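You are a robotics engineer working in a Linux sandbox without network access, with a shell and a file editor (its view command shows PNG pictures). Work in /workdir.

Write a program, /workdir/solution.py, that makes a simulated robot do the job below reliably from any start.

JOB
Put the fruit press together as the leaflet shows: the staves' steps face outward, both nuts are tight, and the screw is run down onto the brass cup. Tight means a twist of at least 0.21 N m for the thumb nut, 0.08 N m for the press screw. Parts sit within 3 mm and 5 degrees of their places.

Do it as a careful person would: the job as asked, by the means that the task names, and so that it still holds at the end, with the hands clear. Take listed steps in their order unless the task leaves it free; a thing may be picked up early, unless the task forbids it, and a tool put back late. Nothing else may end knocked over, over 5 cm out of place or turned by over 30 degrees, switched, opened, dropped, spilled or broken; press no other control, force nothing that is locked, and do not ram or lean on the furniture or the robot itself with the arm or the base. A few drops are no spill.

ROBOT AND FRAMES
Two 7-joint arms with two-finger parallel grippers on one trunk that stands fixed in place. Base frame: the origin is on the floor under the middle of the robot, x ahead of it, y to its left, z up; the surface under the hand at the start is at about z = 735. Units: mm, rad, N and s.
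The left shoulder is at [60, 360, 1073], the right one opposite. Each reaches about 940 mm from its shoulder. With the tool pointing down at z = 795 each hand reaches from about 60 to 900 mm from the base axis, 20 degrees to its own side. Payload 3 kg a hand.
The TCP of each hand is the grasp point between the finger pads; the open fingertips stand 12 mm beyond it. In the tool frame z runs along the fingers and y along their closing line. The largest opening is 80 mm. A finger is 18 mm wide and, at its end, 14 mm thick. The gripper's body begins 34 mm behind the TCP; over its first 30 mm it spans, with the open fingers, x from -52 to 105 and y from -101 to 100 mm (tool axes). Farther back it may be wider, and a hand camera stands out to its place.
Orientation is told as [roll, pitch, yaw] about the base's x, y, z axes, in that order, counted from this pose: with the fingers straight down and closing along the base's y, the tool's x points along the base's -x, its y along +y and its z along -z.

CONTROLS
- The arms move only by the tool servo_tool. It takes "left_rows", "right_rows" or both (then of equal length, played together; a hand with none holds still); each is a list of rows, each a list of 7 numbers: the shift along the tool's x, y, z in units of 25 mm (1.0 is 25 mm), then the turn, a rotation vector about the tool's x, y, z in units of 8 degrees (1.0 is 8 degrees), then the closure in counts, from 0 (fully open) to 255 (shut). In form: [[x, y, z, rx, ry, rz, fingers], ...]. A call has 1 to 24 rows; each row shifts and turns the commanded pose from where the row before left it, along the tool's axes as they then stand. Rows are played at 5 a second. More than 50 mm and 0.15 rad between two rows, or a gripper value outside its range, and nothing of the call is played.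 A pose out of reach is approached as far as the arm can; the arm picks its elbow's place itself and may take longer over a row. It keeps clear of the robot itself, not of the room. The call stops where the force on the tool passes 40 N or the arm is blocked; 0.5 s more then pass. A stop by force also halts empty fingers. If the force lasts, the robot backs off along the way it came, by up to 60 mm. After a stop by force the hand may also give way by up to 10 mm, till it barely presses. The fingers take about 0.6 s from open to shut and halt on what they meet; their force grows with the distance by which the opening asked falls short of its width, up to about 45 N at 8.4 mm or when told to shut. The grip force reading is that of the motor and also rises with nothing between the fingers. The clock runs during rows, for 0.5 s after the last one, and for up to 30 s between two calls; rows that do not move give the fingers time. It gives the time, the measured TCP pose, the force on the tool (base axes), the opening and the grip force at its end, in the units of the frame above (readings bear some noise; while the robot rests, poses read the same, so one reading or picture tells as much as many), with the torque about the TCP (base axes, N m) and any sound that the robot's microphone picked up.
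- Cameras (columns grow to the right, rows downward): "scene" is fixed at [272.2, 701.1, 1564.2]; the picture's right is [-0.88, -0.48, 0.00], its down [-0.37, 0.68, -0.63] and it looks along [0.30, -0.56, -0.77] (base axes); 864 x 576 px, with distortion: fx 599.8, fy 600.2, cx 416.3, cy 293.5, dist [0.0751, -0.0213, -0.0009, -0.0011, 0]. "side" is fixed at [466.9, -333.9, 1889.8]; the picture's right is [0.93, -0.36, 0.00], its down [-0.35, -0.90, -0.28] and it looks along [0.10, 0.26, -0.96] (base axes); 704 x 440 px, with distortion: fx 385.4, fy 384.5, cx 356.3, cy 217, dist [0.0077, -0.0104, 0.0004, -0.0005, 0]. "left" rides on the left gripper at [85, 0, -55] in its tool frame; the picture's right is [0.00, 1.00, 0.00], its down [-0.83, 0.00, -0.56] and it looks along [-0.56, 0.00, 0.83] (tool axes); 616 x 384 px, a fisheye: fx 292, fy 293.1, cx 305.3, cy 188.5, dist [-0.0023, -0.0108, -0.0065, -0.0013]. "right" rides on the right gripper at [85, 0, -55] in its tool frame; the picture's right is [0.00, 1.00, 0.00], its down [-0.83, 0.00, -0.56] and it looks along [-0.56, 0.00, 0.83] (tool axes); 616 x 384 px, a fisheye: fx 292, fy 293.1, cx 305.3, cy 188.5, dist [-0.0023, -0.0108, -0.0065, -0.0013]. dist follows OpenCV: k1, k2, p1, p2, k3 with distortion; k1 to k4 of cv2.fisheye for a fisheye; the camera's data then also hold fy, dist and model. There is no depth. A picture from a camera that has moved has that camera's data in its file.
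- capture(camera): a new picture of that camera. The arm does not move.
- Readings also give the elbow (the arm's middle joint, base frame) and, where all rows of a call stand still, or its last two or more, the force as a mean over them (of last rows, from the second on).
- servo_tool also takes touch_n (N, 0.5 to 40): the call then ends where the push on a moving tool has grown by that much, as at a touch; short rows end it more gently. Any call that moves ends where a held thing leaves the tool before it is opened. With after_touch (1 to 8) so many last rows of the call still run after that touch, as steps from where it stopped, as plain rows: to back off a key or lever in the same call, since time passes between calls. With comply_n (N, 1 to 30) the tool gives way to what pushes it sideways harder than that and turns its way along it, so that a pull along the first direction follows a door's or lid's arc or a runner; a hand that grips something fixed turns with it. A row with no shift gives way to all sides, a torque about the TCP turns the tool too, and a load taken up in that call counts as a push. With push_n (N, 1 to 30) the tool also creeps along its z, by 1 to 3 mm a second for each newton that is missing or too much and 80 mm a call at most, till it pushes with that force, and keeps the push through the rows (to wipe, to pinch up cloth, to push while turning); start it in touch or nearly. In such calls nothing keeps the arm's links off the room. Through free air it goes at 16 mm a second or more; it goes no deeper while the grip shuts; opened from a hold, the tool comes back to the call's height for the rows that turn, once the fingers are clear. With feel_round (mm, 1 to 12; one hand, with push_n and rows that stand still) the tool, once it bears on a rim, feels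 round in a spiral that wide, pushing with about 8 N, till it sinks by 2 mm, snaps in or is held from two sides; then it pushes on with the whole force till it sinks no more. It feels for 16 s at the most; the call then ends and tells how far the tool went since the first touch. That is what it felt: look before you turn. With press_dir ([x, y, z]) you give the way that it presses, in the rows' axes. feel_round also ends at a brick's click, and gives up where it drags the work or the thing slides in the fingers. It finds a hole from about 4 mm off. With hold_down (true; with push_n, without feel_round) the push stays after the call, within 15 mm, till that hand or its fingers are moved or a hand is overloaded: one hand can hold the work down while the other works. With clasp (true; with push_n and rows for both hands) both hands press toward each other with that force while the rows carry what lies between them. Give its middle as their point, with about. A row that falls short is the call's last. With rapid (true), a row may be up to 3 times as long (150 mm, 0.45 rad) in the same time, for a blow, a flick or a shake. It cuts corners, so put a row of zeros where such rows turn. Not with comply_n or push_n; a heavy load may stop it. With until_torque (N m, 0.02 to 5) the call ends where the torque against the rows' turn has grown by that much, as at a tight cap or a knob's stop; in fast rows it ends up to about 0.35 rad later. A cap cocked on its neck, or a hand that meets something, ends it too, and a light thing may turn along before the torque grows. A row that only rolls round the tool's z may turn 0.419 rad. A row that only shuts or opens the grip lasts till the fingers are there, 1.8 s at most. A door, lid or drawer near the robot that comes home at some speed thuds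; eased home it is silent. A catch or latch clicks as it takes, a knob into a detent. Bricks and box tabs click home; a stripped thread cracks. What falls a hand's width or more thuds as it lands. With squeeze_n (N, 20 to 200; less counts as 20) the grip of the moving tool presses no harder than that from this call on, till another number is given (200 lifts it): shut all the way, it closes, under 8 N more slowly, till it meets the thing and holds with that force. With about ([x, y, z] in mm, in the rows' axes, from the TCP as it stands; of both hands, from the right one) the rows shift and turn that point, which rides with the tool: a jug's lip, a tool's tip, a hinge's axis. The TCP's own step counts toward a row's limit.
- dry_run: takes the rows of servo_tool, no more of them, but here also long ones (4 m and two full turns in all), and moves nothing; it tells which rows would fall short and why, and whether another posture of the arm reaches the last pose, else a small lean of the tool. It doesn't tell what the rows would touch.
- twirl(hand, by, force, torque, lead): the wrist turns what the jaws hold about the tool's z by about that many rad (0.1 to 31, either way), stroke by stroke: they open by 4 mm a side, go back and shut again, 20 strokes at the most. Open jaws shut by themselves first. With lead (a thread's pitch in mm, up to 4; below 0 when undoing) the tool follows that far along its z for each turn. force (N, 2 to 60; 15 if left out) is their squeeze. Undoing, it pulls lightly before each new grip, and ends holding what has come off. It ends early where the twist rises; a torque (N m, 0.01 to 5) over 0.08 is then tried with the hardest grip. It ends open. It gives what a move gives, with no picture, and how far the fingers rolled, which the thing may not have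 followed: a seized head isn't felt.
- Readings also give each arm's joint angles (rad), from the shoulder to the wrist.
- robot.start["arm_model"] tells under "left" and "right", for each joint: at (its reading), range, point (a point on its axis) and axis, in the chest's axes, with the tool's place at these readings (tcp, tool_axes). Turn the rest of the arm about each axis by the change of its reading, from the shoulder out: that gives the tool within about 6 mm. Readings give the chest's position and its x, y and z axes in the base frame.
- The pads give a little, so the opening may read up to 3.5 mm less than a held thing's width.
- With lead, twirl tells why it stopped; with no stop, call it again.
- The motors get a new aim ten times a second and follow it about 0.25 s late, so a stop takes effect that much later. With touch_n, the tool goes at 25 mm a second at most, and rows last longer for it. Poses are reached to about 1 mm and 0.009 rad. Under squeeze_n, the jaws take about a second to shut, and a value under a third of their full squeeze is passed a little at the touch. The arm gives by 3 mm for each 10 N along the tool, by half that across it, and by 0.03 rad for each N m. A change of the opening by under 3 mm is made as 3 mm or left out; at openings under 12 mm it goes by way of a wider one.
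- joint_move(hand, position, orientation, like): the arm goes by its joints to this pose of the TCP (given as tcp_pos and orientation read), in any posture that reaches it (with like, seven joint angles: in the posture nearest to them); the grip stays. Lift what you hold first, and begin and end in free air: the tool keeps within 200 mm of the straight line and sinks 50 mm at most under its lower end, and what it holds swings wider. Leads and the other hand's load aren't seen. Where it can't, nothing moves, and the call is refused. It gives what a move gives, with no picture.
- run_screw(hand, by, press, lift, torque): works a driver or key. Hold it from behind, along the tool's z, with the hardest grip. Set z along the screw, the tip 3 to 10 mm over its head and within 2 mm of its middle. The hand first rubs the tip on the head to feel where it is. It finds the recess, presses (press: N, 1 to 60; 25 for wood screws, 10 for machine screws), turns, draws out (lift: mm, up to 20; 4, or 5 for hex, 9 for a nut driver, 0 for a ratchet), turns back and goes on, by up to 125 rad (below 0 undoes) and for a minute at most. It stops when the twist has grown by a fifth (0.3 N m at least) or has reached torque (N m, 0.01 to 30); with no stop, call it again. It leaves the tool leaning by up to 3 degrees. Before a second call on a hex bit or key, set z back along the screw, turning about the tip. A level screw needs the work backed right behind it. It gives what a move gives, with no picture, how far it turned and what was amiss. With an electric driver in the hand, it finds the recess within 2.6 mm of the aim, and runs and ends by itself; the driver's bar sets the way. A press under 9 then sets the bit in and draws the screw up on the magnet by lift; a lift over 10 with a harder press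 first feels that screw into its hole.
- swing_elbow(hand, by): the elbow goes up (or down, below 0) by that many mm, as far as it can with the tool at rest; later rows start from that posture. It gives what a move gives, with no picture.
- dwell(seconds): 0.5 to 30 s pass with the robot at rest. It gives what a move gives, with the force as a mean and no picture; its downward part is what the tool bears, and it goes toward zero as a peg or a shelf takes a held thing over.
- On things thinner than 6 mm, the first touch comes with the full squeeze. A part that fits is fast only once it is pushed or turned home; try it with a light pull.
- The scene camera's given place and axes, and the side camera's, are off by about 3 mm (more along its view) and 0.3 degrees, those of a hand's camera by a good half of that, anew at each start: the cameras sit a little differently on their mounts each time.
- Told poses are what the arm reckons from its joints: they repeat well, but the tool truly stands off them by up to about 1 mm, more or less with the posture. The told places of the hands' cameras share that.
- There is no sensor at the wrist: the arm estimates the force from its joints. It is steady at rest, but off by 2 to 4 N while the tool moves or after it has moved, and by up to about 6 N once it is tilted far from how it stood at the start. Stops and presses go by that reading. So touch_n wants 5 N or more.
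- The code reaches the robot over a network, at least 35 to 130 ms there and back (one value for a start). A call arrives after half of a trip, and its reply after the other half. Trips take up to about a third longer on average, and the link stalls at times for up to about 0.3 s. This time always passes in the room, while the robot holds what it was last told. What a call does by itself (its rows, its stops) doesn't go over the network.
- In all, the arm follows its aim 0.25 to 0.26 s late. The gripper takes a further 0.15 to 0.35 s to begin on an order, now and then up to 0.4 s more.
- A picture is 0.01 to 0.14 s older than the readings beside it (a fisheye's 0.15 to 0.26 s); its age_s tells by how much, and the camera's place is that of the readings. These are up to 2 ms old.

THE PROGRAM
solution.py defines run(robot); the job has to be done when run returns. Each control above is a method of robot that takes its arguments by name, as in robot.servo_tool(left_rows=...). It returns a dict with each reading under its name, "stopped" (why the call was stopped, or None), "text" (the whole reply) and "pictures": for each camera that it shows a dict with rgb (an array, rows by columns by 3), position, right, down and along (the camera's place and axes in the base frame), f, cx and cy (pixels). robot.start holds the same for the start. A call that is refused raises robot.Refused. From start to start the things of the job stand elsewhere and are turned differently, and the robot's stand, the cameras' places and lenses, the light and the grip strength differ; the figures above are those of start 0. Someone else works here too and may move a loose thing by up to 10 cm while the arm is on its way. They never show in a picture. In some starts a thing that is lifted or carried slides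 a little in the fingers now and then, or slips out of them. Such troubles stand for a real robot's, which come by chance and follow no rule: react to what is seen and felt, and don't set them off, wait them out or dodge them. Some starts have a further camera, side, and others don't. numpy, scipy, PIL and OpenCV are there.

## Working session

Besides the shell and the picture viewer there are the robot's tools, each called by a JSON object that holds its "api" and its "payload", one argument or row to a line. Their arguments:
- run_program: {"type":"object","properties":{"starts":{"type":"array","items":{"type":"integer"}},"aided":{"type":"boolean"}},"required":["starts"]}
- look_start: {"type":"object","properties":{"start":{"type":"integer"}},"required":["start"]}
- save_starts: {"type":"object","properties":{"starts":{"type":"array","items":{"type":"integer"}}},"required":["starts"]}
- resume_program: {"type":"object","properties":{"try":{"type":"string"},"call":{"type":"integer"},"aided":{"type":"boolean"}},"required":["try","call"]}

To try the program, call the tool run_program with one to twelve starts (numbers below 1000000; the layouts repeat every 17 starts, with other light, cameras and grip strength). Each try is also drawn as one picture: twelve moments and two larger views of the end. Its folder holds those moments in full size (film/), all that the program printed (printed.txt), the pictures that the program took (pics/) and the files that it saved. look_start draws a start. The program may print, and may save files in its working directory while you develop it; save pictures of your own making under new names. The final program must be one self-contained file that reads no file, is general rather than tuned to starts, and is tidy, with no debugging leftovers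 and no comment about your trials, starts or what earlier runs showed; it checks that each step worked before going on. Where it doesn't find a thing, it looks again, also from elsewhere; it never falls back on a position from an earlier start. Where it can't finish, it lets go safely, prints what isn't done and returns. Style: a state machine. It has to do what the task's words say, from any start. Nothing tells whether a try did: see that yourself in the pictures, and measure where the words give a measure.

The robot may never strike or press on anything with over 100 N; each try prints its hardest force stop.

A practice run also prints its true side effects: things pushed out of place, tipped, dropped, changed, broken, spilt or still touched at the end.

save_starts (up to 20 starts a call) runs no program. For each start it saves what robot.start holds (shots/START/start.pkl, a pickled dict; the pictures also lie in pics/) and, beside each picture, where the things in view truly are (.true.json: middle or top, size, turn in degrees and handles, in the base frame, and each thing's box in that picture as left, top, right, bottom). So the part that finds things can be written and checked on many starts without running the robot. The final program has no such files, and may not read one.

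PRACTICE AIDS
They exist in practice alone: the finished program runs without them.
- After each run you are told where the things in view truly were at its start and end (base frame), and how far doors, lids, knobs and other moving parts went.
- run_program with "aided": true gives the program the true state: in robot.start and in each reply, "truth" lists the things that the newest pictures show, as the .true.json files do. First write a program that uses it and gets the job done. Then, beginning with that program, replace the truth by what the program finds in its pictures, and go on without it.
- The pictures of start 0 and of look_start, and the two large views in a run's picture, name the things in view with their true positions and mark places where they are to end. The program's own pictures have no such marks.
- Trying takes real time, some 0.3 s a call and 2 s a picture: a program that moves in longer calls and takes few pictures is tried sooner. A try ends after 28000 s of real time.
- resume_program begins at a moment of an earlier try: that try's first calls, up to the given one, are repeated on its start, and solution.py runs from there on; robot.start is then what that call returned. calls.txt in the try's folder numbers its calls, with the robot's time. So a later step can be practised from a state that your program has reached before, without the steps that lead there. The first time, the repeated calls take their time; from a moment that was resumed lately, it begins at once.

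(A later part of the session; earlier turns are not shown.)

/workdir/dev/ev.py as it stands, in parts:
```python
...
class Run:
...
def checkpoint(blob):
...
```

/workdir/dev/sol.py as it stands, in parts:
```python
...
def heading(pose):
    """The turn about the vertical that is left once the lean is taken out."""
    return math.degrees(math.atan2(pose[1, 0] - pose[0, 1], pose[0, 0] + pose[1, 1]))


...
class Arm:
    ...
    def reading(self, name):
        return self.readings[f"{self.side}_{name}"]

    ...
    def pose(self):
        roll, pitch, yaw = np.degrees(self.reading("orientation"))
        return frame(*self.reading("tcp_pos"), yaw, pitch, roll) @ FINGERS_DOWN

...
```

```bash
cd /workdir; cat src/4_survey.py; cat dev/t_drop.py dev/only_staves.py dev/only_top.py
```

```text
# ---------------------------------------------------------------- finding things

# Mean and spread of log(red / green), log(green / blue) and log(green), less the table's.
COLOURS = {
    "table": ((0.0, 0.0, -0.03), (0.035, 0.06, 0.25)),
    "red": ((0.53, -0.05, -0.75), (0.2, 0.1, 0.5)),
    "print": ((0.6, 0.0, -1.4), (0.35, 0.3, 0.55)),
    "brass": ((0.08, 0.52, 0.03), (0.09, 0.28, 0.3)),
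    "wood": ((0.14, 0.19, -0.22), (0.07, 0.09, 0.25)),
    "brown": ((0.19, 0.19, -0.8), (0.08, 0.16, 0.33)),
    "dark": ((0.0, 0.0, -1.15), (0.09, 0.18, 0.6)),
    "steel": ((-0.02, -0.12, -0.15), (0.045, 0.07, 0.5)),
}


def likeness(tones, colour, shade=0.0):
    """In the shade, allowed for up to so deep, a material looks darker and richer."""
    mean, spread = np.array(COLOURS[colour], np.float32)
    if shade:
        mean = mean + np.clip((mean[2] - tones[..., 2:]) / 0.8, 0, shade) * (*mean[:2], -0.8)
    return np.exp(-(((tones - mean) / spread) ** 2).sum(axis=-1) / 2)


def stand_out(image, blur):
    return image - cv2.GaussianBlur(image, (0, 0), blur)


class Chart:
    """Maps of the materials at given heights above the table, fused from several views."""
    CELL = 2.5

    def __init__(self, views, region=((270, 1080), (-680, 680))):
        axes = [np.arange(low - 40, high + 40, self.CELL) for low, high in region]
        grid = np.meshgrid(*axes, indexing="ij")
        self.ground = np.stack([*grid, np.full_like(grid[0], TABLE)], axis=-1)
        self.views = views
        self.tones = [self.tones_of(view) for view in views]
        self.levels = {}

    @staticmethod
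    def tones_of(view):
        """The picture's tones less the table's, and where the hand is not in the way."""
        red, green, blue = np.moveaxis(np.log(view.image + 4), -1, 0)
        tones = np.dstack([red - green, green - blue, green])
        hand = [solid.moved(view.pose) for thing in view.carried for solid in thing.solids()]
        free = view.shows(np.moveaxis(np.indices(green.shape)[::-1], 0, -1))
        free = (free & ~view.silhouette(hand, 5)).astype(np.float32)
        x, y = np.mgrid[330:1000:8, -620:620:8]
        pixels = view.project(apply(view.to_camera(), np.dstack([x, y, 0 * x + TABLE])))
        seen = view.sample(pixels, tones)[view.sample(pixels, free) > 0.9]
        seen = seen[seen[:, 2] >= np.percentile(seen[:, 2], 40)] if len(seen) else np.zeros((1, 3))
        table = np.median(seen, axis=0)
        for _ in range(8):
            weight = np.exp(-(((seen - table) / (0.03, 0.04, 0.15)) ** 2).sum(axis=1)) + 1e-9
            table = weight @ seen / weight.sum()
        return np.dstack([tones - table, free]).astype(np.float32)

    def layer(self, colour, height):
        """How much each cell at that height looks like the material."""
        if height not in self.levels:
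            level = []
            for view, tones in zip(self.views, self.tones):
                points = apply(view.to_camera(), self.ground + height * UP).astype(np.float32)
                drop = (view.pose @ view.mount.pose)[2, 3] - TABLE - height
                seen = view.sample(view.project(points), tones)
                steep = max(drop, 0) / norm(points, axis=-1)
                level.append((seen[..., :3].astype(np.float16),
                              (seen[..., 3] * steep ** 8).astype(np.float32)))
            self.levels = {height: level}
        alike = sum(weight * likeness(seen, colour) for seen, weight in self.levels[height])
        return alike / (sum(weight for _, weight in self.levels[height]) + 1e-3)

    def table(self):
        """The bounds of the table top, in x and in y."""
        bare = self.layer("table", 0) > 0.4
        xs = self.ground[bare.mean(axis=1) > 0.3, 0, 0]
        ys = self.ground[0, bare.mean(axis=0) > 0.3, 1]
        return np.array([(xs[0], xs[-1]), (ys[0], ys[-1])])

    def templates(self, shape):
        """For each material and height, the shape's top faces against their surroundings."""
        reach = max(norm(s.pose[:2, 3]) + norm(s.half) for s in shape.solids if s.colour) + 14
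        axis = np.arange(-int(reach / self.CELL), int(reach / self.CELL) + 1) * self.CELL
        x, y = np.meshgrid(axis, axis, indexing="ij")
        faces = []
        for solid in shape.solids:
            if solid.colour:
                top = solid.pose[2, 3] + (solid.half[2] if solid.pose[2, 2] > 0.99 else 0)
                gap = solid.distance(np.dstack([x, y, 0 * x + top - 0.01]))
                if solid.colour == "print":
                    gap = np.hypot((x - solid.pose[0, 3]) * 2, y - solid.pose[1, 3]) - solid.half[0]
                faces.append((solid.colour, round(top), gap))
        templates = {}
        for colour, top in sorted({face[:2] for face in faces}, key=lambda face: face[::-1]):
            own = np.min([g for c, t, g in faces if (c, t) == (colour, top)], axis=0)
            alike = np.min([g for c, t, g in faces if c == colour], axis=0)
            higher = np.min([g for c, t, g in faces if t > top] + [0 * x + 9], axis=0)
            inside = np.clip(1 - own / 1.2, 0, 1) * (higher > 0.5)
            around = (own < 12) & (alike > 4)
            if inside.any():
                templates[colour, top] = inside / inside.sum() - around / max(around.sum(), 1)
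        if shape.alone:
            gap = np.min([g for _, _, g in faces], axis=0)
            around = (gap > 6) & (gap < 14)
            templates["table", 0] = 0.5 * around / around.sum()
        return templates

    def peaks(self, shape, taken=(), count=1, turns=None):
        """The best (score, pose) pairs for the shape standing on the table, clear of the taken."""
        templates = self.templates(shape)
        layers = [self.layer(*key) for key in templates]
        size = len(next(iter(templates.values())))
        if turns is None:
            turns = np.arange(0, shape.period, 330 / size) if shape.period > 30 else [0]
        best = np.full(self.ground.shape[:2], -1.0, np.float32)
        best_turn = np.zeros_like(best)
        for turn in turns:
            spin = cv2.getRotationMatrix2D(((size - 1) / 2,) * 2, turn, 1)
            score = sum(cv2.filter2D(layer, -1, cv2.warpAffine(template, spin, (size, size)),
                                     borderType=cv2.BORDER_CONSTANT)
                        for layer, template in zip(layers, templates.values())) / len(layers)
            best_turn[score > best] = turn
            best = np.maximum(best, score)
        for thing in taken:
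            for solid in thing.solids():
                level = self.ground + (solid.pose[2, 3] - TABLE) * UP
                best[solid.distance(level) < 10] = -1
        found = []
        for _ in range(count):
            cell = np.unravel_index(np.argmax(best), best.shape)
            found.append((float(best[cell]), frame(*self.ground[cell], best_turn[cell])))
            best[norm(self.ground - self.ground[cell], axis=-1) < 26] = -1
        return found

    def find(self, name, taken, count=1, shape=None, turns=None):
        """Up to so many things of that name whose colours and edges the views bear out."""
        shape = shape or SHAPES[name]
        rated = []
        for score, pose in self.peaks(shape, taken, count + 2, turns):
            if score > 0.15 and (len(rated) < count or score > 0.7 * rated[count - 1][1]):
                thing = Thing(name, shape, pose)
                match = measure(thing, self.views, (6, 6, 0, 0, 0, min(shape.period, 6)), taken)
                rated.append((score * match, score, thing))
        rated.sort(key=lambda entry: -entry[0])
        return [thing for rating, _, thing in rated[:count] if rating > 0.08]


def lookalikes(thing):
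    """Its pose, and the poses that fill nearly the same space."""
    middle = frame(*thing.shape.middle)
    quarters = range(0, 360, 90)
    turns = {"stave": [frame(yaw=a, roll=b) for a in quarters for b in (0, 180)],
             "beam": [frame(roll=a) for a in quarters],
             "cup": [np.eye(4), frame(roll=180)],
             "nut": [frame(yaw=a, roll=b) for a in (0, 15) for b in (0, 180)]}
    return [thing.pose @ middle @ turn @ inv(middle) for turn in turns.get(thing.name, [np.eye(4)])]


def identify(thing, guesses, views, others, spread, odds=lambda poses: [1]):
    """Give the thing the pose, measured from each guess, that most edges bear out.

    Returns its rating, which is much like a match.
    """
    rated = []
    for thing.pose in list(guesses):
        match = measure(thing, views, spread, others)
        shown = sum(len(s.points) for s in sight([(view, thing) for view in views], others, 1))
        rated.append((match * (shown / 400) ** 0.3 * odds(thing.pose[None])[0] ** 0.5, thing.pose))
    rating, thing.pose = max(rated, key=lambda entry: entry[0])
    return rating


class Hunt:
    """The search for a fallen thing, which may stand, lie or lean at any height.

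    A state is the place of its middle, its heading, its lean and its turn about its own axis.
    """
    LEANS = {0: 2, 50: 1, 70: 1, 90: 4, 110: 1, 130: 1, 180: 1}     # with the effort spent on each

    def __init__(self, thing, views, region, others):
        self.thing, self.views, self.region, self.others = thing, views, region, others
        self.room = Room(others)
        self.solids = [solid for solid in thing.shape.solids if solid.colour]
        self.chart = Chart(views, region)
        self.gains = [self.gains_of(view, tones) for view, tones in zip(views, self.chart.tones)]
        self.cores = [surface([replace(solid, half=np.maximum(solid.half - 2.5, 0.1))], 14)
                      for solid in self.solids]
        self.middle = thing.shape.middle
        self.random = np.random.default_rng(0)

    def gains_of(self, view, tones):
        """For each of the thing's solids, how much each pixel speaks for it."""
        tones, free = tones[..., :3], tones[..., 3]
        own = {solid.colour: likeness(tones, solid.colour, 1.3) for solid in self.solids}
        known, explained = False, 0
        for colour in ("", *COLOURS):
            solids = [s for s in self.room.solids if s.colour == colour and s.bore < 20]
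            cover = view.silhouette(solids, 1)
            share = 1 if colour in ("", *own) else likeness(tones, colour)
            known, explained = known | cover, np.maximum(explained, cover * share)
        gains = {colour: np.where(known, np.maximum(seen - explained, 0),
                                  stand_out(seen ** 0.7 * ~known, 25) - 0.2)
                 for colour, seen in own.items()}
        return [(gains[solid.colour] * free).astype(np.float32) for solid in self.solids]

    def poses(self, states):
        poses = np.tile(np.eye(4), (len(states), 1, 1))
        poses[:, :3, :3] = Rotation.from_euler("ZYZ", states[:, 3:], degrees=True).as_matrix()
        poses[:, :3, 3] = states[:, :3] - poses[:, :3, :3] @ self.middle
        return poses

    def seeds(self):
        """For each lean, states that put one of the thing's solids on a patch of its colour."""
        heights = np.arange(8, 100, 15)
        odds = 0
        for view, gains in zip(self.views, self.gains):
            levels = [view.project(apply(view.to_camera(), self.chart.ground + height * UP))
                      for height in heights]
            odds += np.array([[view.sample(pixels, gain) for gain in gains] for pixels in levels])
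        odds = odds.astype(float).clip(1e-3) ** 2
        for angle, effort in self.LEANS.items():
            count = 2500 * effort
            cells = self.random.choice(odds.size, count, p=odds.ravel() / odds.sum())
            level, which, i, j = np.unravel_index(cells, odds.shape)
            turns = np.c_[self.random.uniform(0, 360, count), np.full(count, angle),
                          90 * self.random.integers(4, size=count)]
            offsets = np.array([solid.pose[:3, 3] - self.middle for solid in self.solids])[which]
            offsets = Rotation.from_euler("ZYZ", turns, degrees=True).apply(offsets)
            patches = self.chart.ground[i, j] + heights[level, None] * UP
            yield effort, np.c_[patches - offsets, turns]

    def plausible(self, poses):
        """How likely each pose is for lying low, in the region and not within other things."""
        points = apply_all(poses, np.vstack(self.cores)[::2])
        sunk = np.clip(self.room.depths(points) / 3, 0, 1).mean(axis=1)
        lowest = points[..., 2].min(axis=1) - TABLE
        low = np.interp(lowest, (-10, -3, 5, 30, 70, 140), (0, 1, 1, 0.8, 0.6, 0))
        middles = points[..., :2].mean(axis=1)
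        inside = (middles == middles.clip(*self.region.T)).all(axis=1)
        return (1 - sunk) ** 4 * low * inside

    def cover(self, states):
        """How much of the thing's colours each state would cover in the views."""
        poses, total = self.poses(states), 0
        for view, gains in zip(self.views, self.gains):
            seen = view.to_camera() @ poses
            for solid, core, gain in zip(self.solids, self.cores, gains):
                points = apply_all(seen, core)
                ray = points.mean(axis=1, keepdims=True)
                ray = (ray @ seen[:, :3, :3])[:, 0] @ solid.pose[:3, :3] / norm(ray, axis=2)
                area = np.abs(ray) @ (solid.half.prod() / solid.half)
                total += area * view.sample(view.project(points), gain).mean(axis=1)
        return total * self.plausible(poses)

    def guesses(self):
        """The best few poses of each lean, by their colours and well apart."""
        for effort, states in self.seeds():
            rating = self.cover(states)
            for size in np.geomspace(1, 0.15, 30):
                order = np.argsort(-rating)
                _, firsts = np.unique(states[order, :4] // 15, axis=0, return_index=True)
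                best = order[np.sort(firsts)[:int(300 * effort * size)]]
                states, rating = states[best], rating[best]
                tries = states + size * self.random.normal(0, (6, 6, 6, 12, 0, 0), states.shape)
                rated = self.cover(tries)
                states[rated > rating], rating = tries[rated > rating], np.maximum(rated, rating)
            for k in range(effort + 2):
                best = states[[np.argmax(rating)]]
                gaps = norm((states - best)[:, :3], axis=1)
                turns = np.abs(wrap((states - best)[:, 3]))
                rating[gaps + turns < 20 if k < effort else gaps < 60] = -np.inf
                yield self.poses(best)[0]

    def settle(self, guesses, spread):
        return identify(self.thing, guesses, self.views, self.others, spread, self.plausible)

    def run(self, hints):
        """Returns how well the views show the thing at the pose that it is given."""
        self.settle([*hints, *self.guesses()], (7, 7, 6, 6, 6, 8))
        if self.thing.shape.period > 30:
            self.settle([pose @ frame(yaw=yaw) for pose in lookalikes(self.thing)
                         for yaw in (0, -15, 15, -30, 30)], (7, 7, 6, 3, 3, 8))
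        return self.settle(lookalikes(self.thing), (5, 5, 4, 3, 3, 5))



_rng = [None]; _armed = [0]; _count = Counter(); _dropped = set()
_DROPS = {'stave': (1, 4, 7), 'screw': (0, 1), 'nut': (0, 2), 'cup': (0,)}
_travel = Arm.travel
def travel(self, goal, room):
    if self.load and _armed[0]:
        far, _armed[0] = _armed[0], 0
        poses = self.route(goal, room); P = np.array([p[:3, 3] for p in [self.pose] + poses])
        n = min(int(np.searchsorted(np.cumsum(norm(np.diff(P, axis=0), axis=1)), far)), len(poses) - 3)
        rows = self.rows(poses[:n + 2]); rows += [[0] * 7] * 3
        for r in rows[n:]: r[6] = 40
        L('  FORCED DROP', self.load.name, round(far))
        self.call('servo_tool', **{self.side + '_rows': rows[:24]})
        self.grip(0); self.check_load()
    return _travel(self, goal, room)
Arm.travel = travel
_carry = Assembly.carry
def carry(self):
    p = self.plan
    if _rng[0] is None: _rng[0] = np.random.default_rng(int(abs(self.robot.start['left_tcp_pos'][0]) * 10 + abs(self.robot.start['left_tcp_pos'][1]) * 1000) + _SEED)
    if p.host is not TABLETOP and p.tries == 0 and not (p.part.strayed and p.arm.pose[2, 3] > 1100):
        if _count[p.part.name] in _DROPS.get(p.part.name, ()): _armed[0] = _rng[0].uniform(60, 220)
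        _count[p.part.name] += 1
    return _carry(self)
Assembly.carry = carry
_SEED = 1
_open = Assembly.open_steps
Assembly.open_steps = lambda self: [s for s in _open(self) if s.name == 'stave']
_open = Assembly.open_steps
Assembly.open_steps = lambda self: [s for s in _open(self) if s.name in ('plate', 'cup', 'beam', 'nut', 'screw')]
```

```bash
cd /workdir; ls runs | tail -30; cat dev/lg.sh; cat dev/raw.py; cat dev/dbg.py
```

```text
022_start39
022_start41
022_start44
022_start45
022_start46
022_start47
022_start48
022_start49
022_start50
022_start51
022_start53
023_start0
025_start0
025_start1
025_start2
025_start3
025_start4
025_start7
026_start0
026_start1
026_start2
026_start7
027_start0
027_start1
027_start2
027_start3
027_start4
027_start5
027_start6
027_start7
#!/bin/bash
# lg.sh RUN FROM TO : condensed log
awk -v a=$2 -v b=$3 '{ if (match($0,/#[0-9]+/)) n=substr($0,RSTART+1,RLENGTH-1)+0; if (n>=a && n<=b) print }' /workdir/runs/$1/log.txt | grep -E "${4:-@|!!!|=====|FORCED}" | sed -E 's/\(([0-9.]+), ([0-9]+)\)/\1:\2/g; s/0\.([0-9]+:)/.\1/g' | cut -c1-${5:-190}
from ev import *
R=Run(sys.argv[1]); ims=[cv2.imread(R.pic[int(n)]) for n in sys.argv[2:]]
for im,n in zip(ims,sys.argv[2:]): cv2.putText(im,n,(5,18),0,.6,(255,255,255),2)
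ims+=[ims[0]*0]*(len(ims)%2)
cv2.imwrite('/workdir/out/a.png',np.vstack([np.hstack(ims[i:i+2]) for i in range(0,len(ims),2)]))


# ---- debug tail
import pickle, io, time as _time, traceback, base64, zlib
np.set_printoptions(precision=2, suppress=True, linewidth=250)
_log = open('log.txt', 'w', buffering=1); _looks = []; _events = []; _checks = []
def L(*a): print(*a, file=_log)
_n = [0]; _RESUME = None
def _f(v, d=1): return '[' + ' '.join('%.*f' % (d, x) for x in v) + ']'
_call = Arm.call
def call(self, control, **a):
    r = _call(self, control, **a); rd = self.readings; _n[0] += 1
    rows = a.get(self.side + '_rows'); o = ' '.join('%s=%s' % (k, v) for k, v in a.items() if not k.endswith('_rows') and k not in ('hand', 'press_dir'))
    extra = [l.replace('the force on the tool changed by as much as was asked', 'TOUCH').split('; the commanded')[0][:200] for l in rd['text'].split('\n') if not l.startswith(('left_', 'right_', 'time', 'chest', 'stops so', 'left joints allow', 'right joints allow'))]
    s = stance(self.pose, self.easy_yaw(self.pose) + self.wound)
    L('  #%d t%.0f %s %s %s' % (_n[0], rd['time'], self.side[0], len(rows) if rows else control, o), _f(s), 'F' + _f(self.reading('wrist_force')), 'Tz', self.reading('ft_torque')[2], 'w', self.opening, 'q3 %.0f' % math.degrees(self.reading('joint angles')[2]) if abs(self.reading('joint angles')[2]) > .7 else '', '|'.join(extra))
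    return r
Arm.call = call
_cc = Arm.can_carry
def can_carry(self, a, b):
    real = self.robot
    class R:
        def dry_run(_, **k):
            r = real.dry_run(**k); _n[0] += 1
            if _n[0] < 30 or any('short' in x for x in r): L('  #%d dry' % _n[0], len(list(k.values())[0]), [x[:300] for x in r['text'].split('\n') if not x.startswith(('left_', 'right_', 'time', 'chest'))])
            return r
    self.robot = R()
    try: return _cc(self, a, b)
    finally: self.robot = real
Arm.can_carry = can_carry
_look = Arm.look
def look(self):
    real = self.robot; got = {}
    class R:
        def capture(_, **k): got.update(real.capture(**k)); return got
    self.robot = R()
    try: v = _look(self)
    finally: self.robot = real
    _n[0] += 1; v.n = _n[0]; v.side = self.side; v.w = self.opening
    T = got.get('truth') or []; v.truth = T['things'] if isinstance(T, dict) else T
    _looks.append(dict(n=v.n, side=v.side, w=v.w, pose=v.pose, truth=v.truth)); return v
Arm.look = look
_locate = Assembly.locate
def locate(self, thing, views, spread, *a, **k):
    b = thing.pose; m = _locate(self, thing, views, spread, *a, **k)
    if len(views) < 5:
        L('    @%d %s%s m%.2f' % (views[-1].n, thing.name, '(held)' * thing.held, m), _f(untwist(inv(b) @ thing.pose)), '->', _f(untwist(thing.pose)) if thing.held else _f(np.r_[thing.pose[:3, 3], heading(thing.pose)]))
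        ld = [a.load for a in self.arms if a.load]
        _events.append(dict(n=[v.n for v in views], side=views[0].side, w=views[0].w, pose=views[0].pose, mount=views[0].mount.pose, name=thing.name, held=thing.held, before=b, after=thing.pose, m=m,
            grip=self.plan.grip.pose if self.plan else None, load=(ld[0].name, ld[0].pose) if ld else None, things=[(t.name, t.pose) for t in self.things if t is not thing]))
    return m
Assembly.locate = locate
def _true(t, views):
    m = apply(t.pose, t.shape.middle); c = [np.array(x['centre']) - m for v in views for x in v.truth if t.name.split()[-1] in x['name'] and 'rack' not in x['name']]
    return 'true' + _f(min(c, key=norm), 0) if c else ''
_identify = identify; _inhunt = [0]; _rated = []
def identify(thing, guesses, views, others, *a):
    b = thing.pose; guesses = list(guesses); R = [(_identify(thing, [g], views, others, *a), thing.pose) for g in guesses]
    m, thing.pose = max(R, key=lambda r: r[0]); _rated[:] = [round(r[0], 2) for r in R]
    if not _inhunt[0]:
        L('    @%d identify %s m%.2f' % (views[-1].n, thing.name, m), _f(untwist(inv(b) @ thing.pose)), _true(thing, views), _f(_rated, 2))
        _events.append(dict(n=[v.n for v in views], side=views[0].side, w=views[0].w, pose=views[0].pose, mount=views[0].mount.pose, name=thing.name, held=False, before=b, after=thing.pose, m=m, grip=None, load=None, things=[]))
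    return m
_hunt = Hunt.run
def hunt(self, hints):
    _inhunt[0] = 1; r = _hunt(self, hints); _inhunt[0] = 0; t = self.thing; views = self.views
    L('    @%d HUNT%d %s r%.2f' % (views[0].n, len(views), t.name, r), _f(apply(t.pose, t.shape.middle), 0), _true(t, views), 'lean %.0f' % lean(t.pose), _f(t.pose[2, :3], 1), _f(_rated, 2))
    _events.append(dict(n=[v.n for v in views], side=views[0].side, w=views[0].w, pose=views[0].pose, mount=views[0].mount.pose, name=t.name, held=False, before=t.pose, after=t.pose, m=r, grip=None, load=None, things=[(o.name, o.pose) for o in self.others], hunt=True, region=self.region))
    return r
Hunt.run = hunt
def _shared(robot):
    d = {'robot': robot, **{'shape' + k: v for k, v in SHAPES.items()}, **{k: v for k, v in globals().items() if isinstance(v, type) and v.__module__ == Arm.__module__}}
    for s in STEPS:
        d['step' + s.name] = s
        d.update({'grip%s%d' % (s.name, i): g for i, g in enumerate(s.grips)})
    return d
def _dump(A):
    ids = {id(v): k for k, v in _shared(A.robot).items()}
    class P(pickle.Pickler):
        def persistent_id(self, o):
            if isinstance(o, View): return 'view'
            return ids.get(id(o))
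    rd = A.arms[0].readings; keep = {k: rd.pop(k) for k in ('pictures', 'truth') if k in rd}
    f = io.BytesIO(); P(f).dump(A.__dict__); rd.update(keep); return zlib.compress(f.getvalue())
def _wrap(name):
    f = getattr(Assembly, name)
    def g(self):
        L(name.upper(), 'after #%d cpu %.0f' % (_n[0], _time.process_time()))
        _checks.append((_n[0], name.upper(), _dump(self)))
        try: r = f(self)
        except Setback as e: L('  !!!', e); raise
        if name == 'choose' and r is State.REACH:
            p = self.plan; L('=====', p.part.name, p.arm.side, 'grip', _f(stance(p.grip.pose, 0)), p.grip.kind, 'seat', _f(untwist(p.seat), 0))
        if name == 'calibrate':
            for a in self.arms: L('  mount', _f(untwist(inv(CAMERA) @ a.mount.pose), 2))
            for t in self.things: L('  ', t.name, _f(np.r_[t.pose[:3, 3], heading(t.pose)]))
        return r
    setattr(Assembly, name, g)
for _s in State:
    if _s is not State.DONE: _wrap(_s.name.lower())
def run(robot):
    state = State.SURVEY
    if _RESUME:
        _n[0], name, blob = _RESUME; state = State[name]; sh = _shared(robot)
        class U(pickle.Unpickler):
            def persistent_load(self, k): return sh.get(k)
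        robot.start.setdefault('arm_model', {s: dict(point=[[0, 0, 0]]) for s in ('left', 'right')})
        A = Assembly(robot); A.__dict__.update(U(io.BytesIO(zlib.decompress(base64.b64decode(blob)))).load())
        A.overview = []
        for a in A.arms: a.__dict__.update({k: v for k, v in Arm(robot, a.side, {}).__dict__.items() if k not in a.__dict__})
    else: A = Assembly(robot)
    try: A.run(state)
    except Exception: traceback.print_exc(); L(traceback.format_exc())
    pickle.dump(dict(events=_events, looks=_looks, checks=_checks, things=[(t.name, t.pose) for t in A.things], mounts={a.side: a.mount.pose for a in A.arms}), open('events.pkl', 'wb'))
    print('time', A.arms[0].readings['time'], 'cpu', round(_time.process_time()))
```

```bash
cd /workdir; dev/lg.sh 027_start1 285 318 "." 330
```

```text
  #285 t946 r 17  [528.5 -101.6 823.4 -31.2 0.3 -0.2] F[0.1 0.9 3.3] Tz 0.16 w 80.1  
  #287 t951 r 17  [528.3 -103.4 911.1 73.7 0.0 -0.2] F[0.4 0.8 1.2] Tz -0.09 w 80.1 q3 59 
  #289 t956 r 22  [527.9 -103.4 909.9 178.9 0.3 -0.2] F[0.2 0.3 2.0] Tz 0.03 w 80.1 q3 74 
    @286 HUNT3 stave r0.55 [529 -103 742] true[-0 -0 0] lean 90 [1.0 0.0 0.0] [0.55 0.40 0.00 0.00 0.41 0.40 0.00 0.00]
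CHOOSE after #290 cpu 490
===== stave left grip [9.0 0.0 82.3 0.0 -0.0 64.6] ('stave', 10, -18) seat [579 -100 742 3 -90 2]
REACH after #290 cpu 506
  #291 t991 r 24  [405.4 -542.2 1120.3 7.0 -0.1 -0.2] F[0.9 0.8 2.5] Tz -0.21 w 80.1 q3 131 
  #292 t992 r 3  [400.8 -560.7 1129.1 -0.1 -0.1 -0.1] F[1.2 1.3 1.7] Tz -0.19 w 80.1 q3 130 
  #293 t998 r joint_move position=[400.0, -560.0, 1130.0] orientation=[np.float64(0.0), np.float64(0.0), np.float64(0.0)] like=[-0.5, -0.4, 0.0, 2.4, 0.0, 1.1, -0.5] [400.2 -560.3 1130.2 -0.2 0.2 -0.0] F[-0.5 0.6 1.9] Tz -0.11 w 80.1  
  #294 t1003 l 21  [497.5 -103.4 814.5 -15.1 0.2 -25.0] F[0.9 -0.2 0.5] Tz 0.2 w 49.1  
    @295 stave m0.63 [0.2 0.3 -0.1 0.3 -0.8 -0.2] -> [579.3 -99.8 741.8 3.0]
GRASP after #295 cpu 506
  #296 t1007 l 15 touch_n=8 [498.2 -104.5 750.2 -14.6 0.6 -25.9] F[2.2 0.3 1.8] Tz 0.36 w 49.1  
    @297 stave m0.60 [0.2 -0.7 -0.6 -0.3 0.4 0.4] -> [580.0 -100.5 742.0 3.2]
  #298 t1008 l 1  [499.8 -100.7 750.9 -13.4 0.9 -26.0] F[1.2 5.9 4.0] Tz 0.94 w 29.7  
  #299 t1011 l 11 touch_n=8 [457.0 -75.7 752.5 -14.5 0.6 -25.9] F[1.6 -0.6 0.9] Tz 0.23 w 25.5  
CARRY after #299 cpu 507
  #300 t1012 l 4  [457.2 -76.1 776.5 -14.5 0.5 -25.9] F[0.8 -0.4 0.2] Tz 0.13 w 25.5  
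  #301 t1014 l 8  [457.1 -75.8 825.4 -14.5 0.6 -25.9] F[0.5 -1.4 -0.1] Tz 0.26 w 25.5  
OFFER after #301 cpu 507
  !!! the other hand can't take the stave
RECOVER after #301 cpu 508
CARRY after #301 cpu 508
  #302 t1018 l 4  [457.4 -75.8 849.3 -14.5 0.6 -25.8] F[1.9 -1.6 -3.4] Tz 0.16 w 25.5 q3 40 
  #303 t1023 l 21  [514.1 359.1 835.4 -58.0 0.3 -25.7] F[1.2 -0.1 -0.5] Tz 0.06 w 25.5 q3 63 the left forearm leant on something, up to 115 N|hardest press of base, trunk or arm so far: 97 N|stopped in row 18 (left hand): the arm was blocked (forearm on something outside)
  #304 t1024 l 3  [515.6 372.3 828.3 -59.1 0.5 -25.5] F[0.6 -1.7 -0.1] Tz 0.19 w 25.5 q3 62 the left forearm leant on something, up to 59 N|hardest press of base, trunk or arm so far: 97 N|stopped in row 2 (left hand): the arm was blocked (forearm on something outside)
  !!! the left arm was stopped on its way
RECOVER after #304 cpu 508
CARRY after #304 cpu 508
  #305 t1025 l 4  [516.0 374.5 851.4 -59.0 0.6 -25.3] F[2.3 -0.2 -2.2] Tz 0.07 w 25.5 q3 69 the left forearm leant on something, up to 14 N|hardest press of base, trunk or arm so far: 97 N
  #306 t1027 l 3  [516.7 376.6 843.1 -59.2 0.7 -25.3] F[2.0 -0.3 1.0] Tz 0.05 w 25.5 q3 66 the left forearm leant on something, up to 45 N|hardest press of base, trunk or arm so far: 97 N|stopped in row 2 (left hand): the arm was blocked
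  #307 t1029 l 3  [517.6 385.4 824.3 -59.7 0.5 -25.7] F[1.0 -1.1 -0.7] Tz 0.25 w 25.5 q3 61 the left forearm leant on something, up to 39 N|hardest press of base, trunk or arm so far: 97 N|stopped in row 3 (left hand): the arm was blocked (forearm on something outside)
  !!! the left arm was stopped on its way
RECOVER after #307 cpu 508
CARRY after #307 cpu 508
  #308 t1030 l 4  [517.9 385.2 848.1 -59.7 0.5 -25.7] F[-0.7 -3.3 0.0] Tz 0.19 w 25.5 q3 67 hardest press of base, trunk or arm so far: 97 N
  #309 t1032 l 3  [517.1 384.8 823.0 -59.7 0.5 -25.8] F[0.6 1.4 -0.5] Tz 0.19 w 25.5 q3 61 hardest press of base, trunk or arm so far: 97 N
LAY_DOWN after #309 cpu 508
  #310 t1037 l 24 touch_n=6 [518.5 385.8 756.6 -59.7 0.5 -25.8] F[0.0 -0.8 -0.2] Tz 0.2 w 25.5 q3 44 hardest press of base, trunk or arm so far: 97 N
  #311 t1039 l 7 touch_n=6 [518.3 385.5 749.9 -59.7 0.5 -25.9] F[-0.2 -0.2 1.7] Tz 0.32 w 25.5 q3 42 hardest press of base, trunk or arm so far: 97 N|stopped in row 4 (left hand): TOUCH
  #312 t1040 l 1  [518.2 385.5 749.9 -59.7 0.5 -25.9] F[-0.3 -0.1 0.8] Tz 0.3 w 48.4 q3 42 hardest press of base, trunk or arm so far: 97 N
  #313 t1041 l 5  [517.9 385.8 795.0 -59.7 0.5 -25.9] F[0.3 -0.4 -0.5] Tz 0.17 w 48.4 q3 53 hardest press of base, trunk or arm so far: 97 N
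EXAMINE after #313 cpu 508
  #314 t1044 l 24  [519.4 384.0 830.5 -64.5 0.5 -24.6] F[1.5 -0.6 1.4] Tz 0.16 w 79.4 q3 63 the left forearm leant on something, up to 20 N|hardest press of base, trunk or arm so far: 97 N|stopped in row 5 (left hand): the arm was blocked (forearm on something outside)
  #315 t1049 l 23  [534.8 357.7 800.9 -150.2 0.0 -0.1] F[0.6 0.5 1.2] Tz 0.09 w 79.4 q3 63 hardest press of base, trunk or arm so far: 97 N
  #317 t1053 l 17  [535.3 356.9 801.2 -45.5 0.2 0.2] F[0.8 -0.4 0.7] Tz 0.17 w 79.4 q3 53 hardest press of base, trunk or arm so far: 97 N
```

```bash
cd /workdir; grep -n -i "force\|leant\|passed\|blocked" runs/027_start5/log.txt | grep -v FORCED | grep -v TOUCH | cut -c1-260 | head -20
```

```text
184:  #133 t403 l 11 touch_n=8 [538.9 -28.4 794.9 -84.9 0.9 -0.3] F[-0.6 0.5 0.1] Tz -0.19 w 56.1  stopped in row 4 (left hand): the force on the tool passed its limit at 40 N (the readings are from after the stop)
198:  #142 t421 l 11 touch_n=8 [538.2 -28.1 795.6 -84.9 0.2 -0.0] F[-0.4 0.7 -0.2] Tz 0.0 w 56.1  stopped in row 4 (left hand): the force on the tool passed its limit at 40 N (the readings are from after the stop)
```

```bash
cd /workdir; sed -n 168,204p runs/027_start5/log.txt | cut -c1-230; ls runs/027_start1; ls runs/027_start1/film; grep -n "^30[2-4]" runs/027_start1/calls.txt | cut -c1-300
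```

```text
EXAMINE after #118 cpu 151
  #119 t338 l 16  [399.7 560.1 1130.6 -0.2 0.2 -0.2] F[-0.9 0.6 0.1] Tz -0.17 w 80.1  
  #120 t341 r 15  [509.6 -58.8 870.3 -26.2 -0.2 -0.0] F[-0.1 1.6 -1.0] Tz 0.02 w 79.8 q3 48 
  #122 t346 r 18  [511.6 -59.3 946.6 78.9 -0.1 -0.1] F[-0.4 1.5 0.4] Tz -0.25 w 79.8 q3 77 
  #124 t351 r 22  [510.2 -59.2 900.6 183.5 -0.1 -0.2] F[0.0 -0.2 0.6] Tz -0.09 w 79.8 q3 79 
    @121 HUNT3 stave r0.66 [511 -57 747] true[-1 0 1] lean 90 [0.0 1.0 0.0] [0.66 0.49 0.25 0.22 0.49 0.48 0.29 0.29]
CHOOSE after #125 cpu 174
===== stave left grip [0.0 10.0 10.0 -90.0 0.0 -89.7] ('stave', 7, 48) seat [545 -21 747 85 -34 -34]
REACH after #125 cpu 179
  #126 t384 r 24  [417.3 -482.8 1094.6 28.0 -0.0 -0.3] F[0.1 2.3 -1.0] Tz -0.26 w 79.8 q3 129 
  #127 t386 r 6  [400.0 -560.4 1128.6 0.1 0.3 -0.1] F[1.9 0.2 -0.3] Tz -0.17 w 79.8 q3 130 
  #128 t391 r joint_move position=[400.0, -560.0, 1130.0] orientation=[np.float64(0.0), np.float64(0.0), np.float64(0.0)] like=[-0.5, -0.4, 0.0, 2.4, 0.0, 1.1, -0.5] [399.8 -560.0 1129.6 -0.0 -0.2 -0.3] F[0.9 0.9 -1.2] Tz -0.08 w 
  #129 t396 l 17  [539.9 -28.4 917.6 -85.1 -0.1 -0.2] F[-0.5 -0.9 -0.6] Tz -0.17 w 56.1 q3 41 
    @130 stave m0.71 [0.4 -0.6 1.2 0.3 0.2 -0.2] -> [544.8 -22.1 746.5 -43.2]
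GRASP after #131 cpu 179
  #132 t401 l 24 touch_n=8 [539.0 -28.5 805.3 -85.0 0.4 0.3] F[0.6 0.4 -0.4] Tz -0.21 w 56.1  
  #133 t403 l 11 touch_n=8 [538.9 -28.4 794.9 -84.9 0.9 -0.3] F[-0.6 0.5 0.1] Tz -0.19 w 56.1  stopped in row 4 (left hand): the force on the tool passed its limit at 40 N (the readings are from after the stop)
  #134 t404 l 10 touch_n=8 [538.9 -29.1 795.1 -85.0 0.5 -0.5] F[-1.2 2.9 1.3] Tz 0.08 w 56.1  stopped in row 3 (left hand): TOUCH
    @135 stave m0.58 [-0.3 -0.0 0.4 -0.0 -0.0 -0.0] -> [544.3 -22.2 746.5 -43.2]
  !!! the fingers did not get round the stave
RECOVER after #135 cpu 179
  #136 t405 l 1  [538.4 -28.9 795.4 -84.8 0.3 -0.3] F[-2.3 3.7 -0.7] Tz 0.02 w 56.1  
  #137 t407 l 7  [539.0 -30.8 913.2 -85.0 -0.2 0.5] F[-0.5 0.1 -0.8] Tz -0.2 w 56.1  
CHOOSE after #137 cpu 179
===== stave left grip [0.0 10.0 10.0 -90.0 -0.0 -90.0] ('stave', 7, 48) seat [544 -22 747 85 -34 -34]
REACH after #137 cpu 184
  #138 t414 l 7  [537.3 -29.9 916.1 -85.0 -0.1 -0.1] F[-0.9 1.0 0.0] Tz -0.17 w 56.1  
    @139 stave m0.71 [0.1 -0.6 0.1 -0.1 0.0 -0.1] -> [544.3 -22.4 745.9 -43.2]
GRASP after #140 cpu 184
  #141 t420 l 24 touch_n=8 [537.0 -28.2 803.1 -85.0 -0.1 0.4] F[0.1 0.4 1.1] Tz -0.11 w 56.1  
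  #142 t421 l 11 touch_n=8 [538.2 -28.1 795.6 -84.9 0.2 -0.0] F[-0.4 0.7 -0.2] Tz 0.0 w 56.1  stopped in row 4 (left hand): the force on the tool passed its limit at 40 N (the readings are from after the stop)
  #143 t422 l 10 touch_n=8 [537.3 -29.5 796.4 -84.6 0.2 -0.3] F[-2.6 3.6 1.2] Tz -0.15 w 56.1  stopped in row 3 (left hand): TOUCH
    @144 stave m0.85 [0.1 0.2 0.3 0.0 -0.0 0.0] -> [544.1 -22.6 746.1 -43.3]
  !!! the fingers did not get round the stave
RECOVER after #144 cpu 184
  #145 t423 l 1  [538.4 -29.4 796.2 -84.8 0.1 -0.4] F[-1.3 3.2 0.9] Tz -0.07 w 56.1  
  #146 t425 l 7  [538.0 -31.2 914.7 -85.1 -0.2 0.3] F[0.2 -0.3 1.2] Tz -0.1 w 56.1  
calls.txt
events.pkl
film
film.png
log.txt
pics
printed.txt
solution.py
00_0s.png
01_60s.png
02_93s.png
03_161s.png
04_230s.png
05_288s.png
06_398s.png
07_538s.png
08_707s.png
09_992s.png
10_1231s.png
11_1511s.png
302:302 1017.6 s servo_tool
303:303 1023.0 s servo_tool
304:304 1024.0 s servo_tool
```

```bash
cd /workdir; cat dev/ik.py; cat dev/ev.py; cat dev/cp1.py; cat dev/resume.py
```

```text
from dv import *
from scipy.optimize import least_squares
S=pickle.load(open('/workdir/shots/0/start.pkl','rb'))
def fk(side,q):
    m=S['arm_model'][side]; T=np.eye(4)
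    for a,p,d in zip(np.array(m['axis']),np.array(m['point']),q-np.array(m['at'])):
        R=np.eye(4); R[:3,:3]=cv2.Rodrigues(a/norm(a)*d)[0]; R[:3,3]=p-R[:3,:3]@p; T=T@R
    E=np.eye(4); E[:3,:3]=np.array(m['tool_axes']).T; E[:3,3]=m['tcp']; return shifted(T@E,1073*UP)
def ik(side,goal,like):
    r=np.array(S['arm_model'][side]['range']); best=None
    for q7 in (-3,-1.5,0,1.5):
        q0=like.copy(); q0[6]=q7
        s=least_squares(lambda q:np.r_[untwist(inv(goal)@fk(side,q))*[1,1,1,5,5,5],(q-like)*[.3,.3,.3,.3,.3,.3,.01]],q0,bounds=(r[:,0],r[:,1]))
        if best is None or s.cost<best.cost: best=s
    return np.degrees(best.x).round(0), norm(best.fun[:6]).round(1)
if __name__=='__main__':
  for x,z in ((480,1130),(540,1100)):
    for lean_ in (35,45,60,90):
        for roll in (0,90,180,270):
            out=[]
            for back in (0,150):
                g=frame(x,0,z,roll=lean_)@hand_frame(yaw=roll)@frame(z=-back)
                like=EASY_POSTURE+(LEVEL_POSTURE-EASY_POSTURE)*lean_/90
                out.append(ik('right',g,like))
            print(x,lean_,roll,*out)
from dv import *
import sys, os
class Run:
    def __init__(s,name):
        s.dir=glob.glob(f'/workdir/runs/{name}*')[0] if '_' in name else None
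        if os.path.isdir(f'/workdir/runs/{name}'): s.dir=f'/workdir/runs/{name}'
        s.D=pickle.load(open(s.dir+'/events.pkl','rb')); s.events=s.D['events']
        pics=[f for f in sorted(glob.glob(s.dir+'/pics/*.png'),key=lambda f:int(f.split('/')[-1].split('_')[0])) if '/000_' not in f]
        looks=s.D.get('looks')
        if looks is None:
            caps=[int(l.split()[0]) for l in open(s.dir+'/calls.txt') if 'capture' in l]; s.pic=dict(zip(caps,pics)); s.looks={}
        else:
            s.looks={l['n']:l for l in looks}; s.pic=dict(zip([l['n'] for l in looks],pics[-len(looks):]))
    def view(s,n,e=None):
        e=s.looks.get(n) or e; f=s.pic[n]
        d=json.load(open(f.replace('.png','.json'))); d['rgb']=cv2.imread(f)[:,:,::-1].copy()
        return View(d,e['pose'],Mount(s.D['mounts'][e['side']].copy()),e['w'])
    def case(s,e,which='after'):
        v=s.view(e['n'][0],e)
        mk=lambda name,pose,held:Thing(name,SHAPES[name].moved(inv(e['grip'])) if held else SHAPES[name],pose,held)
        t=mk(e['name'],e[which],e['held']); others=[mk(n,p,False) for n,p in e['things']]
        if e['load'] and not e['held']: others.append(mk(*e['load'],True))
        return v,t,others
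    def at(s,n,name=None): return [e for e in s.events if e['n'][0]==n and name in(None,e['name'])]
if __name__=='__main__':
    R=Run(sys.argv[1]); ims=[]
    for a in sys.argv[2:]:
        n,*o=a.split(':'); o=o+['']*3
        if o[0]=='raw':
            im=cv2.imread(R.pic[int(n)]); ims.append(cv2.resize(im[:,116:500],(500,500))); continue
        e=R.at(int(n))[int(o[0] or 0)]; v,t,others=R.case(e,'before' if o[1]=='b' else 'after')
        ims.append(show(v,[t],others,size=500,gain=1.6)); cv2.putText(ims[-1],f"{n} {t.name} {e['m']:.2f}",(5,18),0,.6,(255,255,255),2)
    c=min(3,len(ims)); ims+=[ims[0]*0]*(-len(ims)%c)
    cv2.imwrite('/workdir/out/a.png',np.vstack([np.hstack(ims[i:i+c]) for i in range(0,len(ims),c)]))
def checkpoint(blob):
    import io,zlib
    d={'shape'+k:v for k,v in SHAPES.items()}; d.update({k:v for k,v in vars(sol).items() if isinstance(v,type)})
    for s in STEPS:
        d['step'+s.name]=s; d.update({'grip%s%d'%(s.name,i):g for i,g in enumerate(s.grips)})
    class U(pickle.Unpickler):
        def persistent_load(self,k): return d.get(k)
    A=Assembly.__new__(Assembly); A.__dict__.update(U(io.BytesIO(zlib.decompress(blob))).load()); return A
from ev import *
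R=Run('026_start0'); C=[c for c in R.D['checks'] if c[1]=='OFFER'][-1]
A=checkpoint(C[2]); A.table=np.array([(380,1100),(-640,640)]); t0=time.time(); A.plan.part.strayed=True
p=A.plan.reversed(A.room(),A.table); print(time.time()-t0,untwist(p.seat),stance(p.seat@p.grip.pose,0),A.around(A.plan.part,220))
import sys,pickle,base64,subprocess
run,n=sys.argv[1],int(sys.argv[2])
C=[c for c in pickle.load(open(f'/workdir/runs/{run}/events.pkl','rb'))['checks'] if c[0]<=n and (len(sys.argv)<4 or c[1]==sys.argv[3])][-1]
subprocess.run('./build.sh 1 dev/dbg.py',shell=True,cwd='/workdir')
open('/workdir/solution.py','a').write(f"\n_RESUME=({C[0]},{C[1]!r},{base64.b64encode(C[2])!r})\n")
if len(sys.argv)>4: open('/workdir/solution.py','a').write(open(sys.argv[4]).read())
print('resume',run,'call',C[0],C[1],len(C[2]))
```

```bash
cd /workdir/dev; python3 - <<'E'
from ev import *
R=Run('027_start1')
C=[c for c in R.D['checks'] if c[0]>=303][0]
A=checkpoint(C[2])
for t in A.things:
    if t.name!='stave': print(t.name, np.r_[t.pose[:3,3],heading(t.pose)].round(0))
print(A.table)
for a in A.arms: print(a.side, np.degrees(a.reading('joint angles')).round(0), a.reading('elbow'), a.reading('tcp_pos'), a.shoulder)
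R=Run('027_start5')
C=[c for c in R.D['checks'] if c[0]>=135][0]
A=checkpoint(C[2])
for t in A.things:
    print(t.name, np.r_[t.pose[:3,3],heading(t.pose)].round(0))
E
python3 raw.py 027_start5 130 135
```

```text
base [ 634. -189.  734.  -91.]
leaflet [ 822. -143.  735.  -12.]
rack [590.   5. 735.   0.]
screw [ 585. -574.  735.  122.]
block [ 585. -575.  735.  122.]
beam [ 892. -485.  735.  164.]
wide hoop [495. 165. 735. 130.]
narrow hoop [718. 207. 735. 122.]
plate [ 669. -407.  735.    0.]
cup [ 442. -542.  735.    0.]
nut [ 423. -365.  735.  -11.]
nut [ 419. -280.  735.    1.]
[[ 372.5 1115. ]
 [-720.   447.5]]
left [-85.  45.  62. 147. -59.  16. -33.] [154.0, 602.7, 1268.9] [515.6, 372.3, 828.3] [  60.   360.2 1073. ]
right [-31. -29.   1. 139.   0.  71. -31.] [-9.9, -316.9, 1389.0] [399.9, -560.0, 1130.5] [  60.  -359.8 1073. ]
base [ 600. -162.  735.  -83.]
leaflet [ 775. -139.  735.   -5.]
rack [568.  42. 735. 178.]
stave [653.  65. 743. 177.]
stave [651.  13. 743. 178.]
stave [569.  69. 743. 178.]
stave [525.  19. 743. 178.]
stave [483.  20. 743. 178.]
screw [ 577. -363.  735.  103.]
block [ 577. -364.  735.  103.]
beam [ 711. -485.  735.   87.]
wide hoop [437. 256. 735.  82.]
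narrow hoop [622. 246. 735. 103.]
plate [ 368. -372.  735.    0.]
cup [ 494. -506.  735.    0.]
nut [ 449. -586.  735.   10.]
nut [ 393. -248.  735.   12.]
stave [ 545. -169.  780. -174.]
stave [559. -72. 787.  56.]
stave [ 559. -201.  780. -138.]
stave [ 577. -111.  780.  115.]
stave [544. -22. 747. -43.]
```

View /workdir/out/a.png

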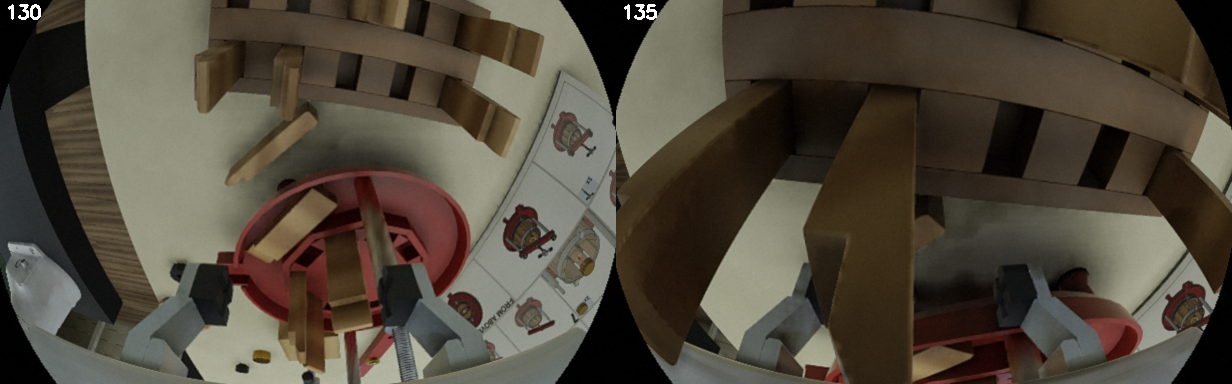

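View /workdir/runs/027_start1/film/09_992s.png

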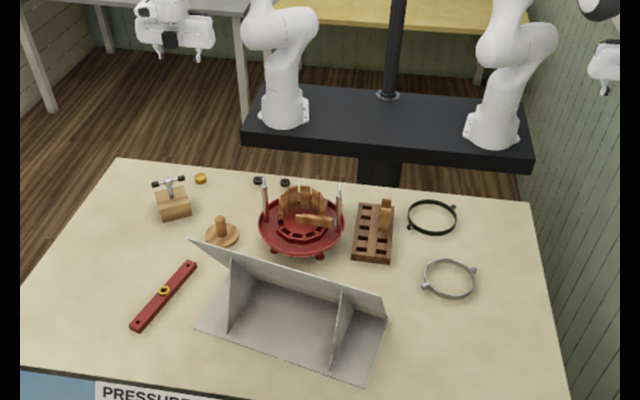

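```bash
cd /workdir; grep -l "leant" runs/*/log.txt; echo; for f in runs/02[0-2]_*/log.txt; do echo -n "$(basename $(dirname $f)) "; grep -o " [lr] .* q3 -\?[0-9]*" $f | awk '{s=$1; q=$NF; if (q<0) n[s]=(q<n[s]?q:n[s]); else m[s]=(q>m[s]?q:m[s])} END {print "L",n["l"]+0,m["l"]+0,"R",n["r"]+0,m["r"]+0}'; done; ls shots | head -30; ls shots/0 shots/0/pics
```

```text
runs/027_start1/log.txt

020_start18 L 0 0 R 0 60
020_start27 L 0 46 R -44 42
020_start29 L 0 0 R 0 0
021_start36 L 0 42 R -50 43
021_start37 L -50 42 R 0 55
021_start38 L 0 0 R 0 0
021_start40 L 0 54 R 0 62
021_start42 L 0 0 R 0 0
021_start43 L 0 0 R 0 44
022_start35 L 0 0 R 0 41
022_start39 L 0 0 R -58 50
022_start41 L 0 0 R 0 0
022_start44 L 0 42 R 0 44
022_start45 L -66 0 R 0 52
022_start46 L 0 0 R 0 0
022_start47 L 0 0 R 0 0
022_start48 L 0 46 R -53 0
022_start49 L 0 56 R 0 131
022_start50 L 0 0 R -139 0
022_start51 L 0 43 R -56 0
022_start53 L -42 42 R -51 42
0
1
10
11
12
13
14
15
16
2
3
4
5
6
7
8
9
shots/0:
pics
start.pkl

shots/0/pics:
000_left.json
000_left.png
000_left.true.json
000_right.json
000_right.png
000_right.true.json
000_scene.json
000_scene.png
000_scene.true.json
000_side.json
000_side.png
000_side.true.json
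```

```bash
cd /workdir; python3 - <<'E'
import cv2,numpy as np
ims=[]
for k in range(17):
    im=cv2.imread(f'shots/{k}/pics/000_scene.png'); im=cv2.resize(im,(400,267)); cv2.putText(im,str(k),(5,22),0,.8,(0,0,255),2); ims.append(im)
ims+=[ims[0]*0]*3
cv2.imwrite('out/a.png',np.vstack([np.hstack(ims[i:i+4]) for i in range(0,20,4)]))
E
```

```text
(no output)
```

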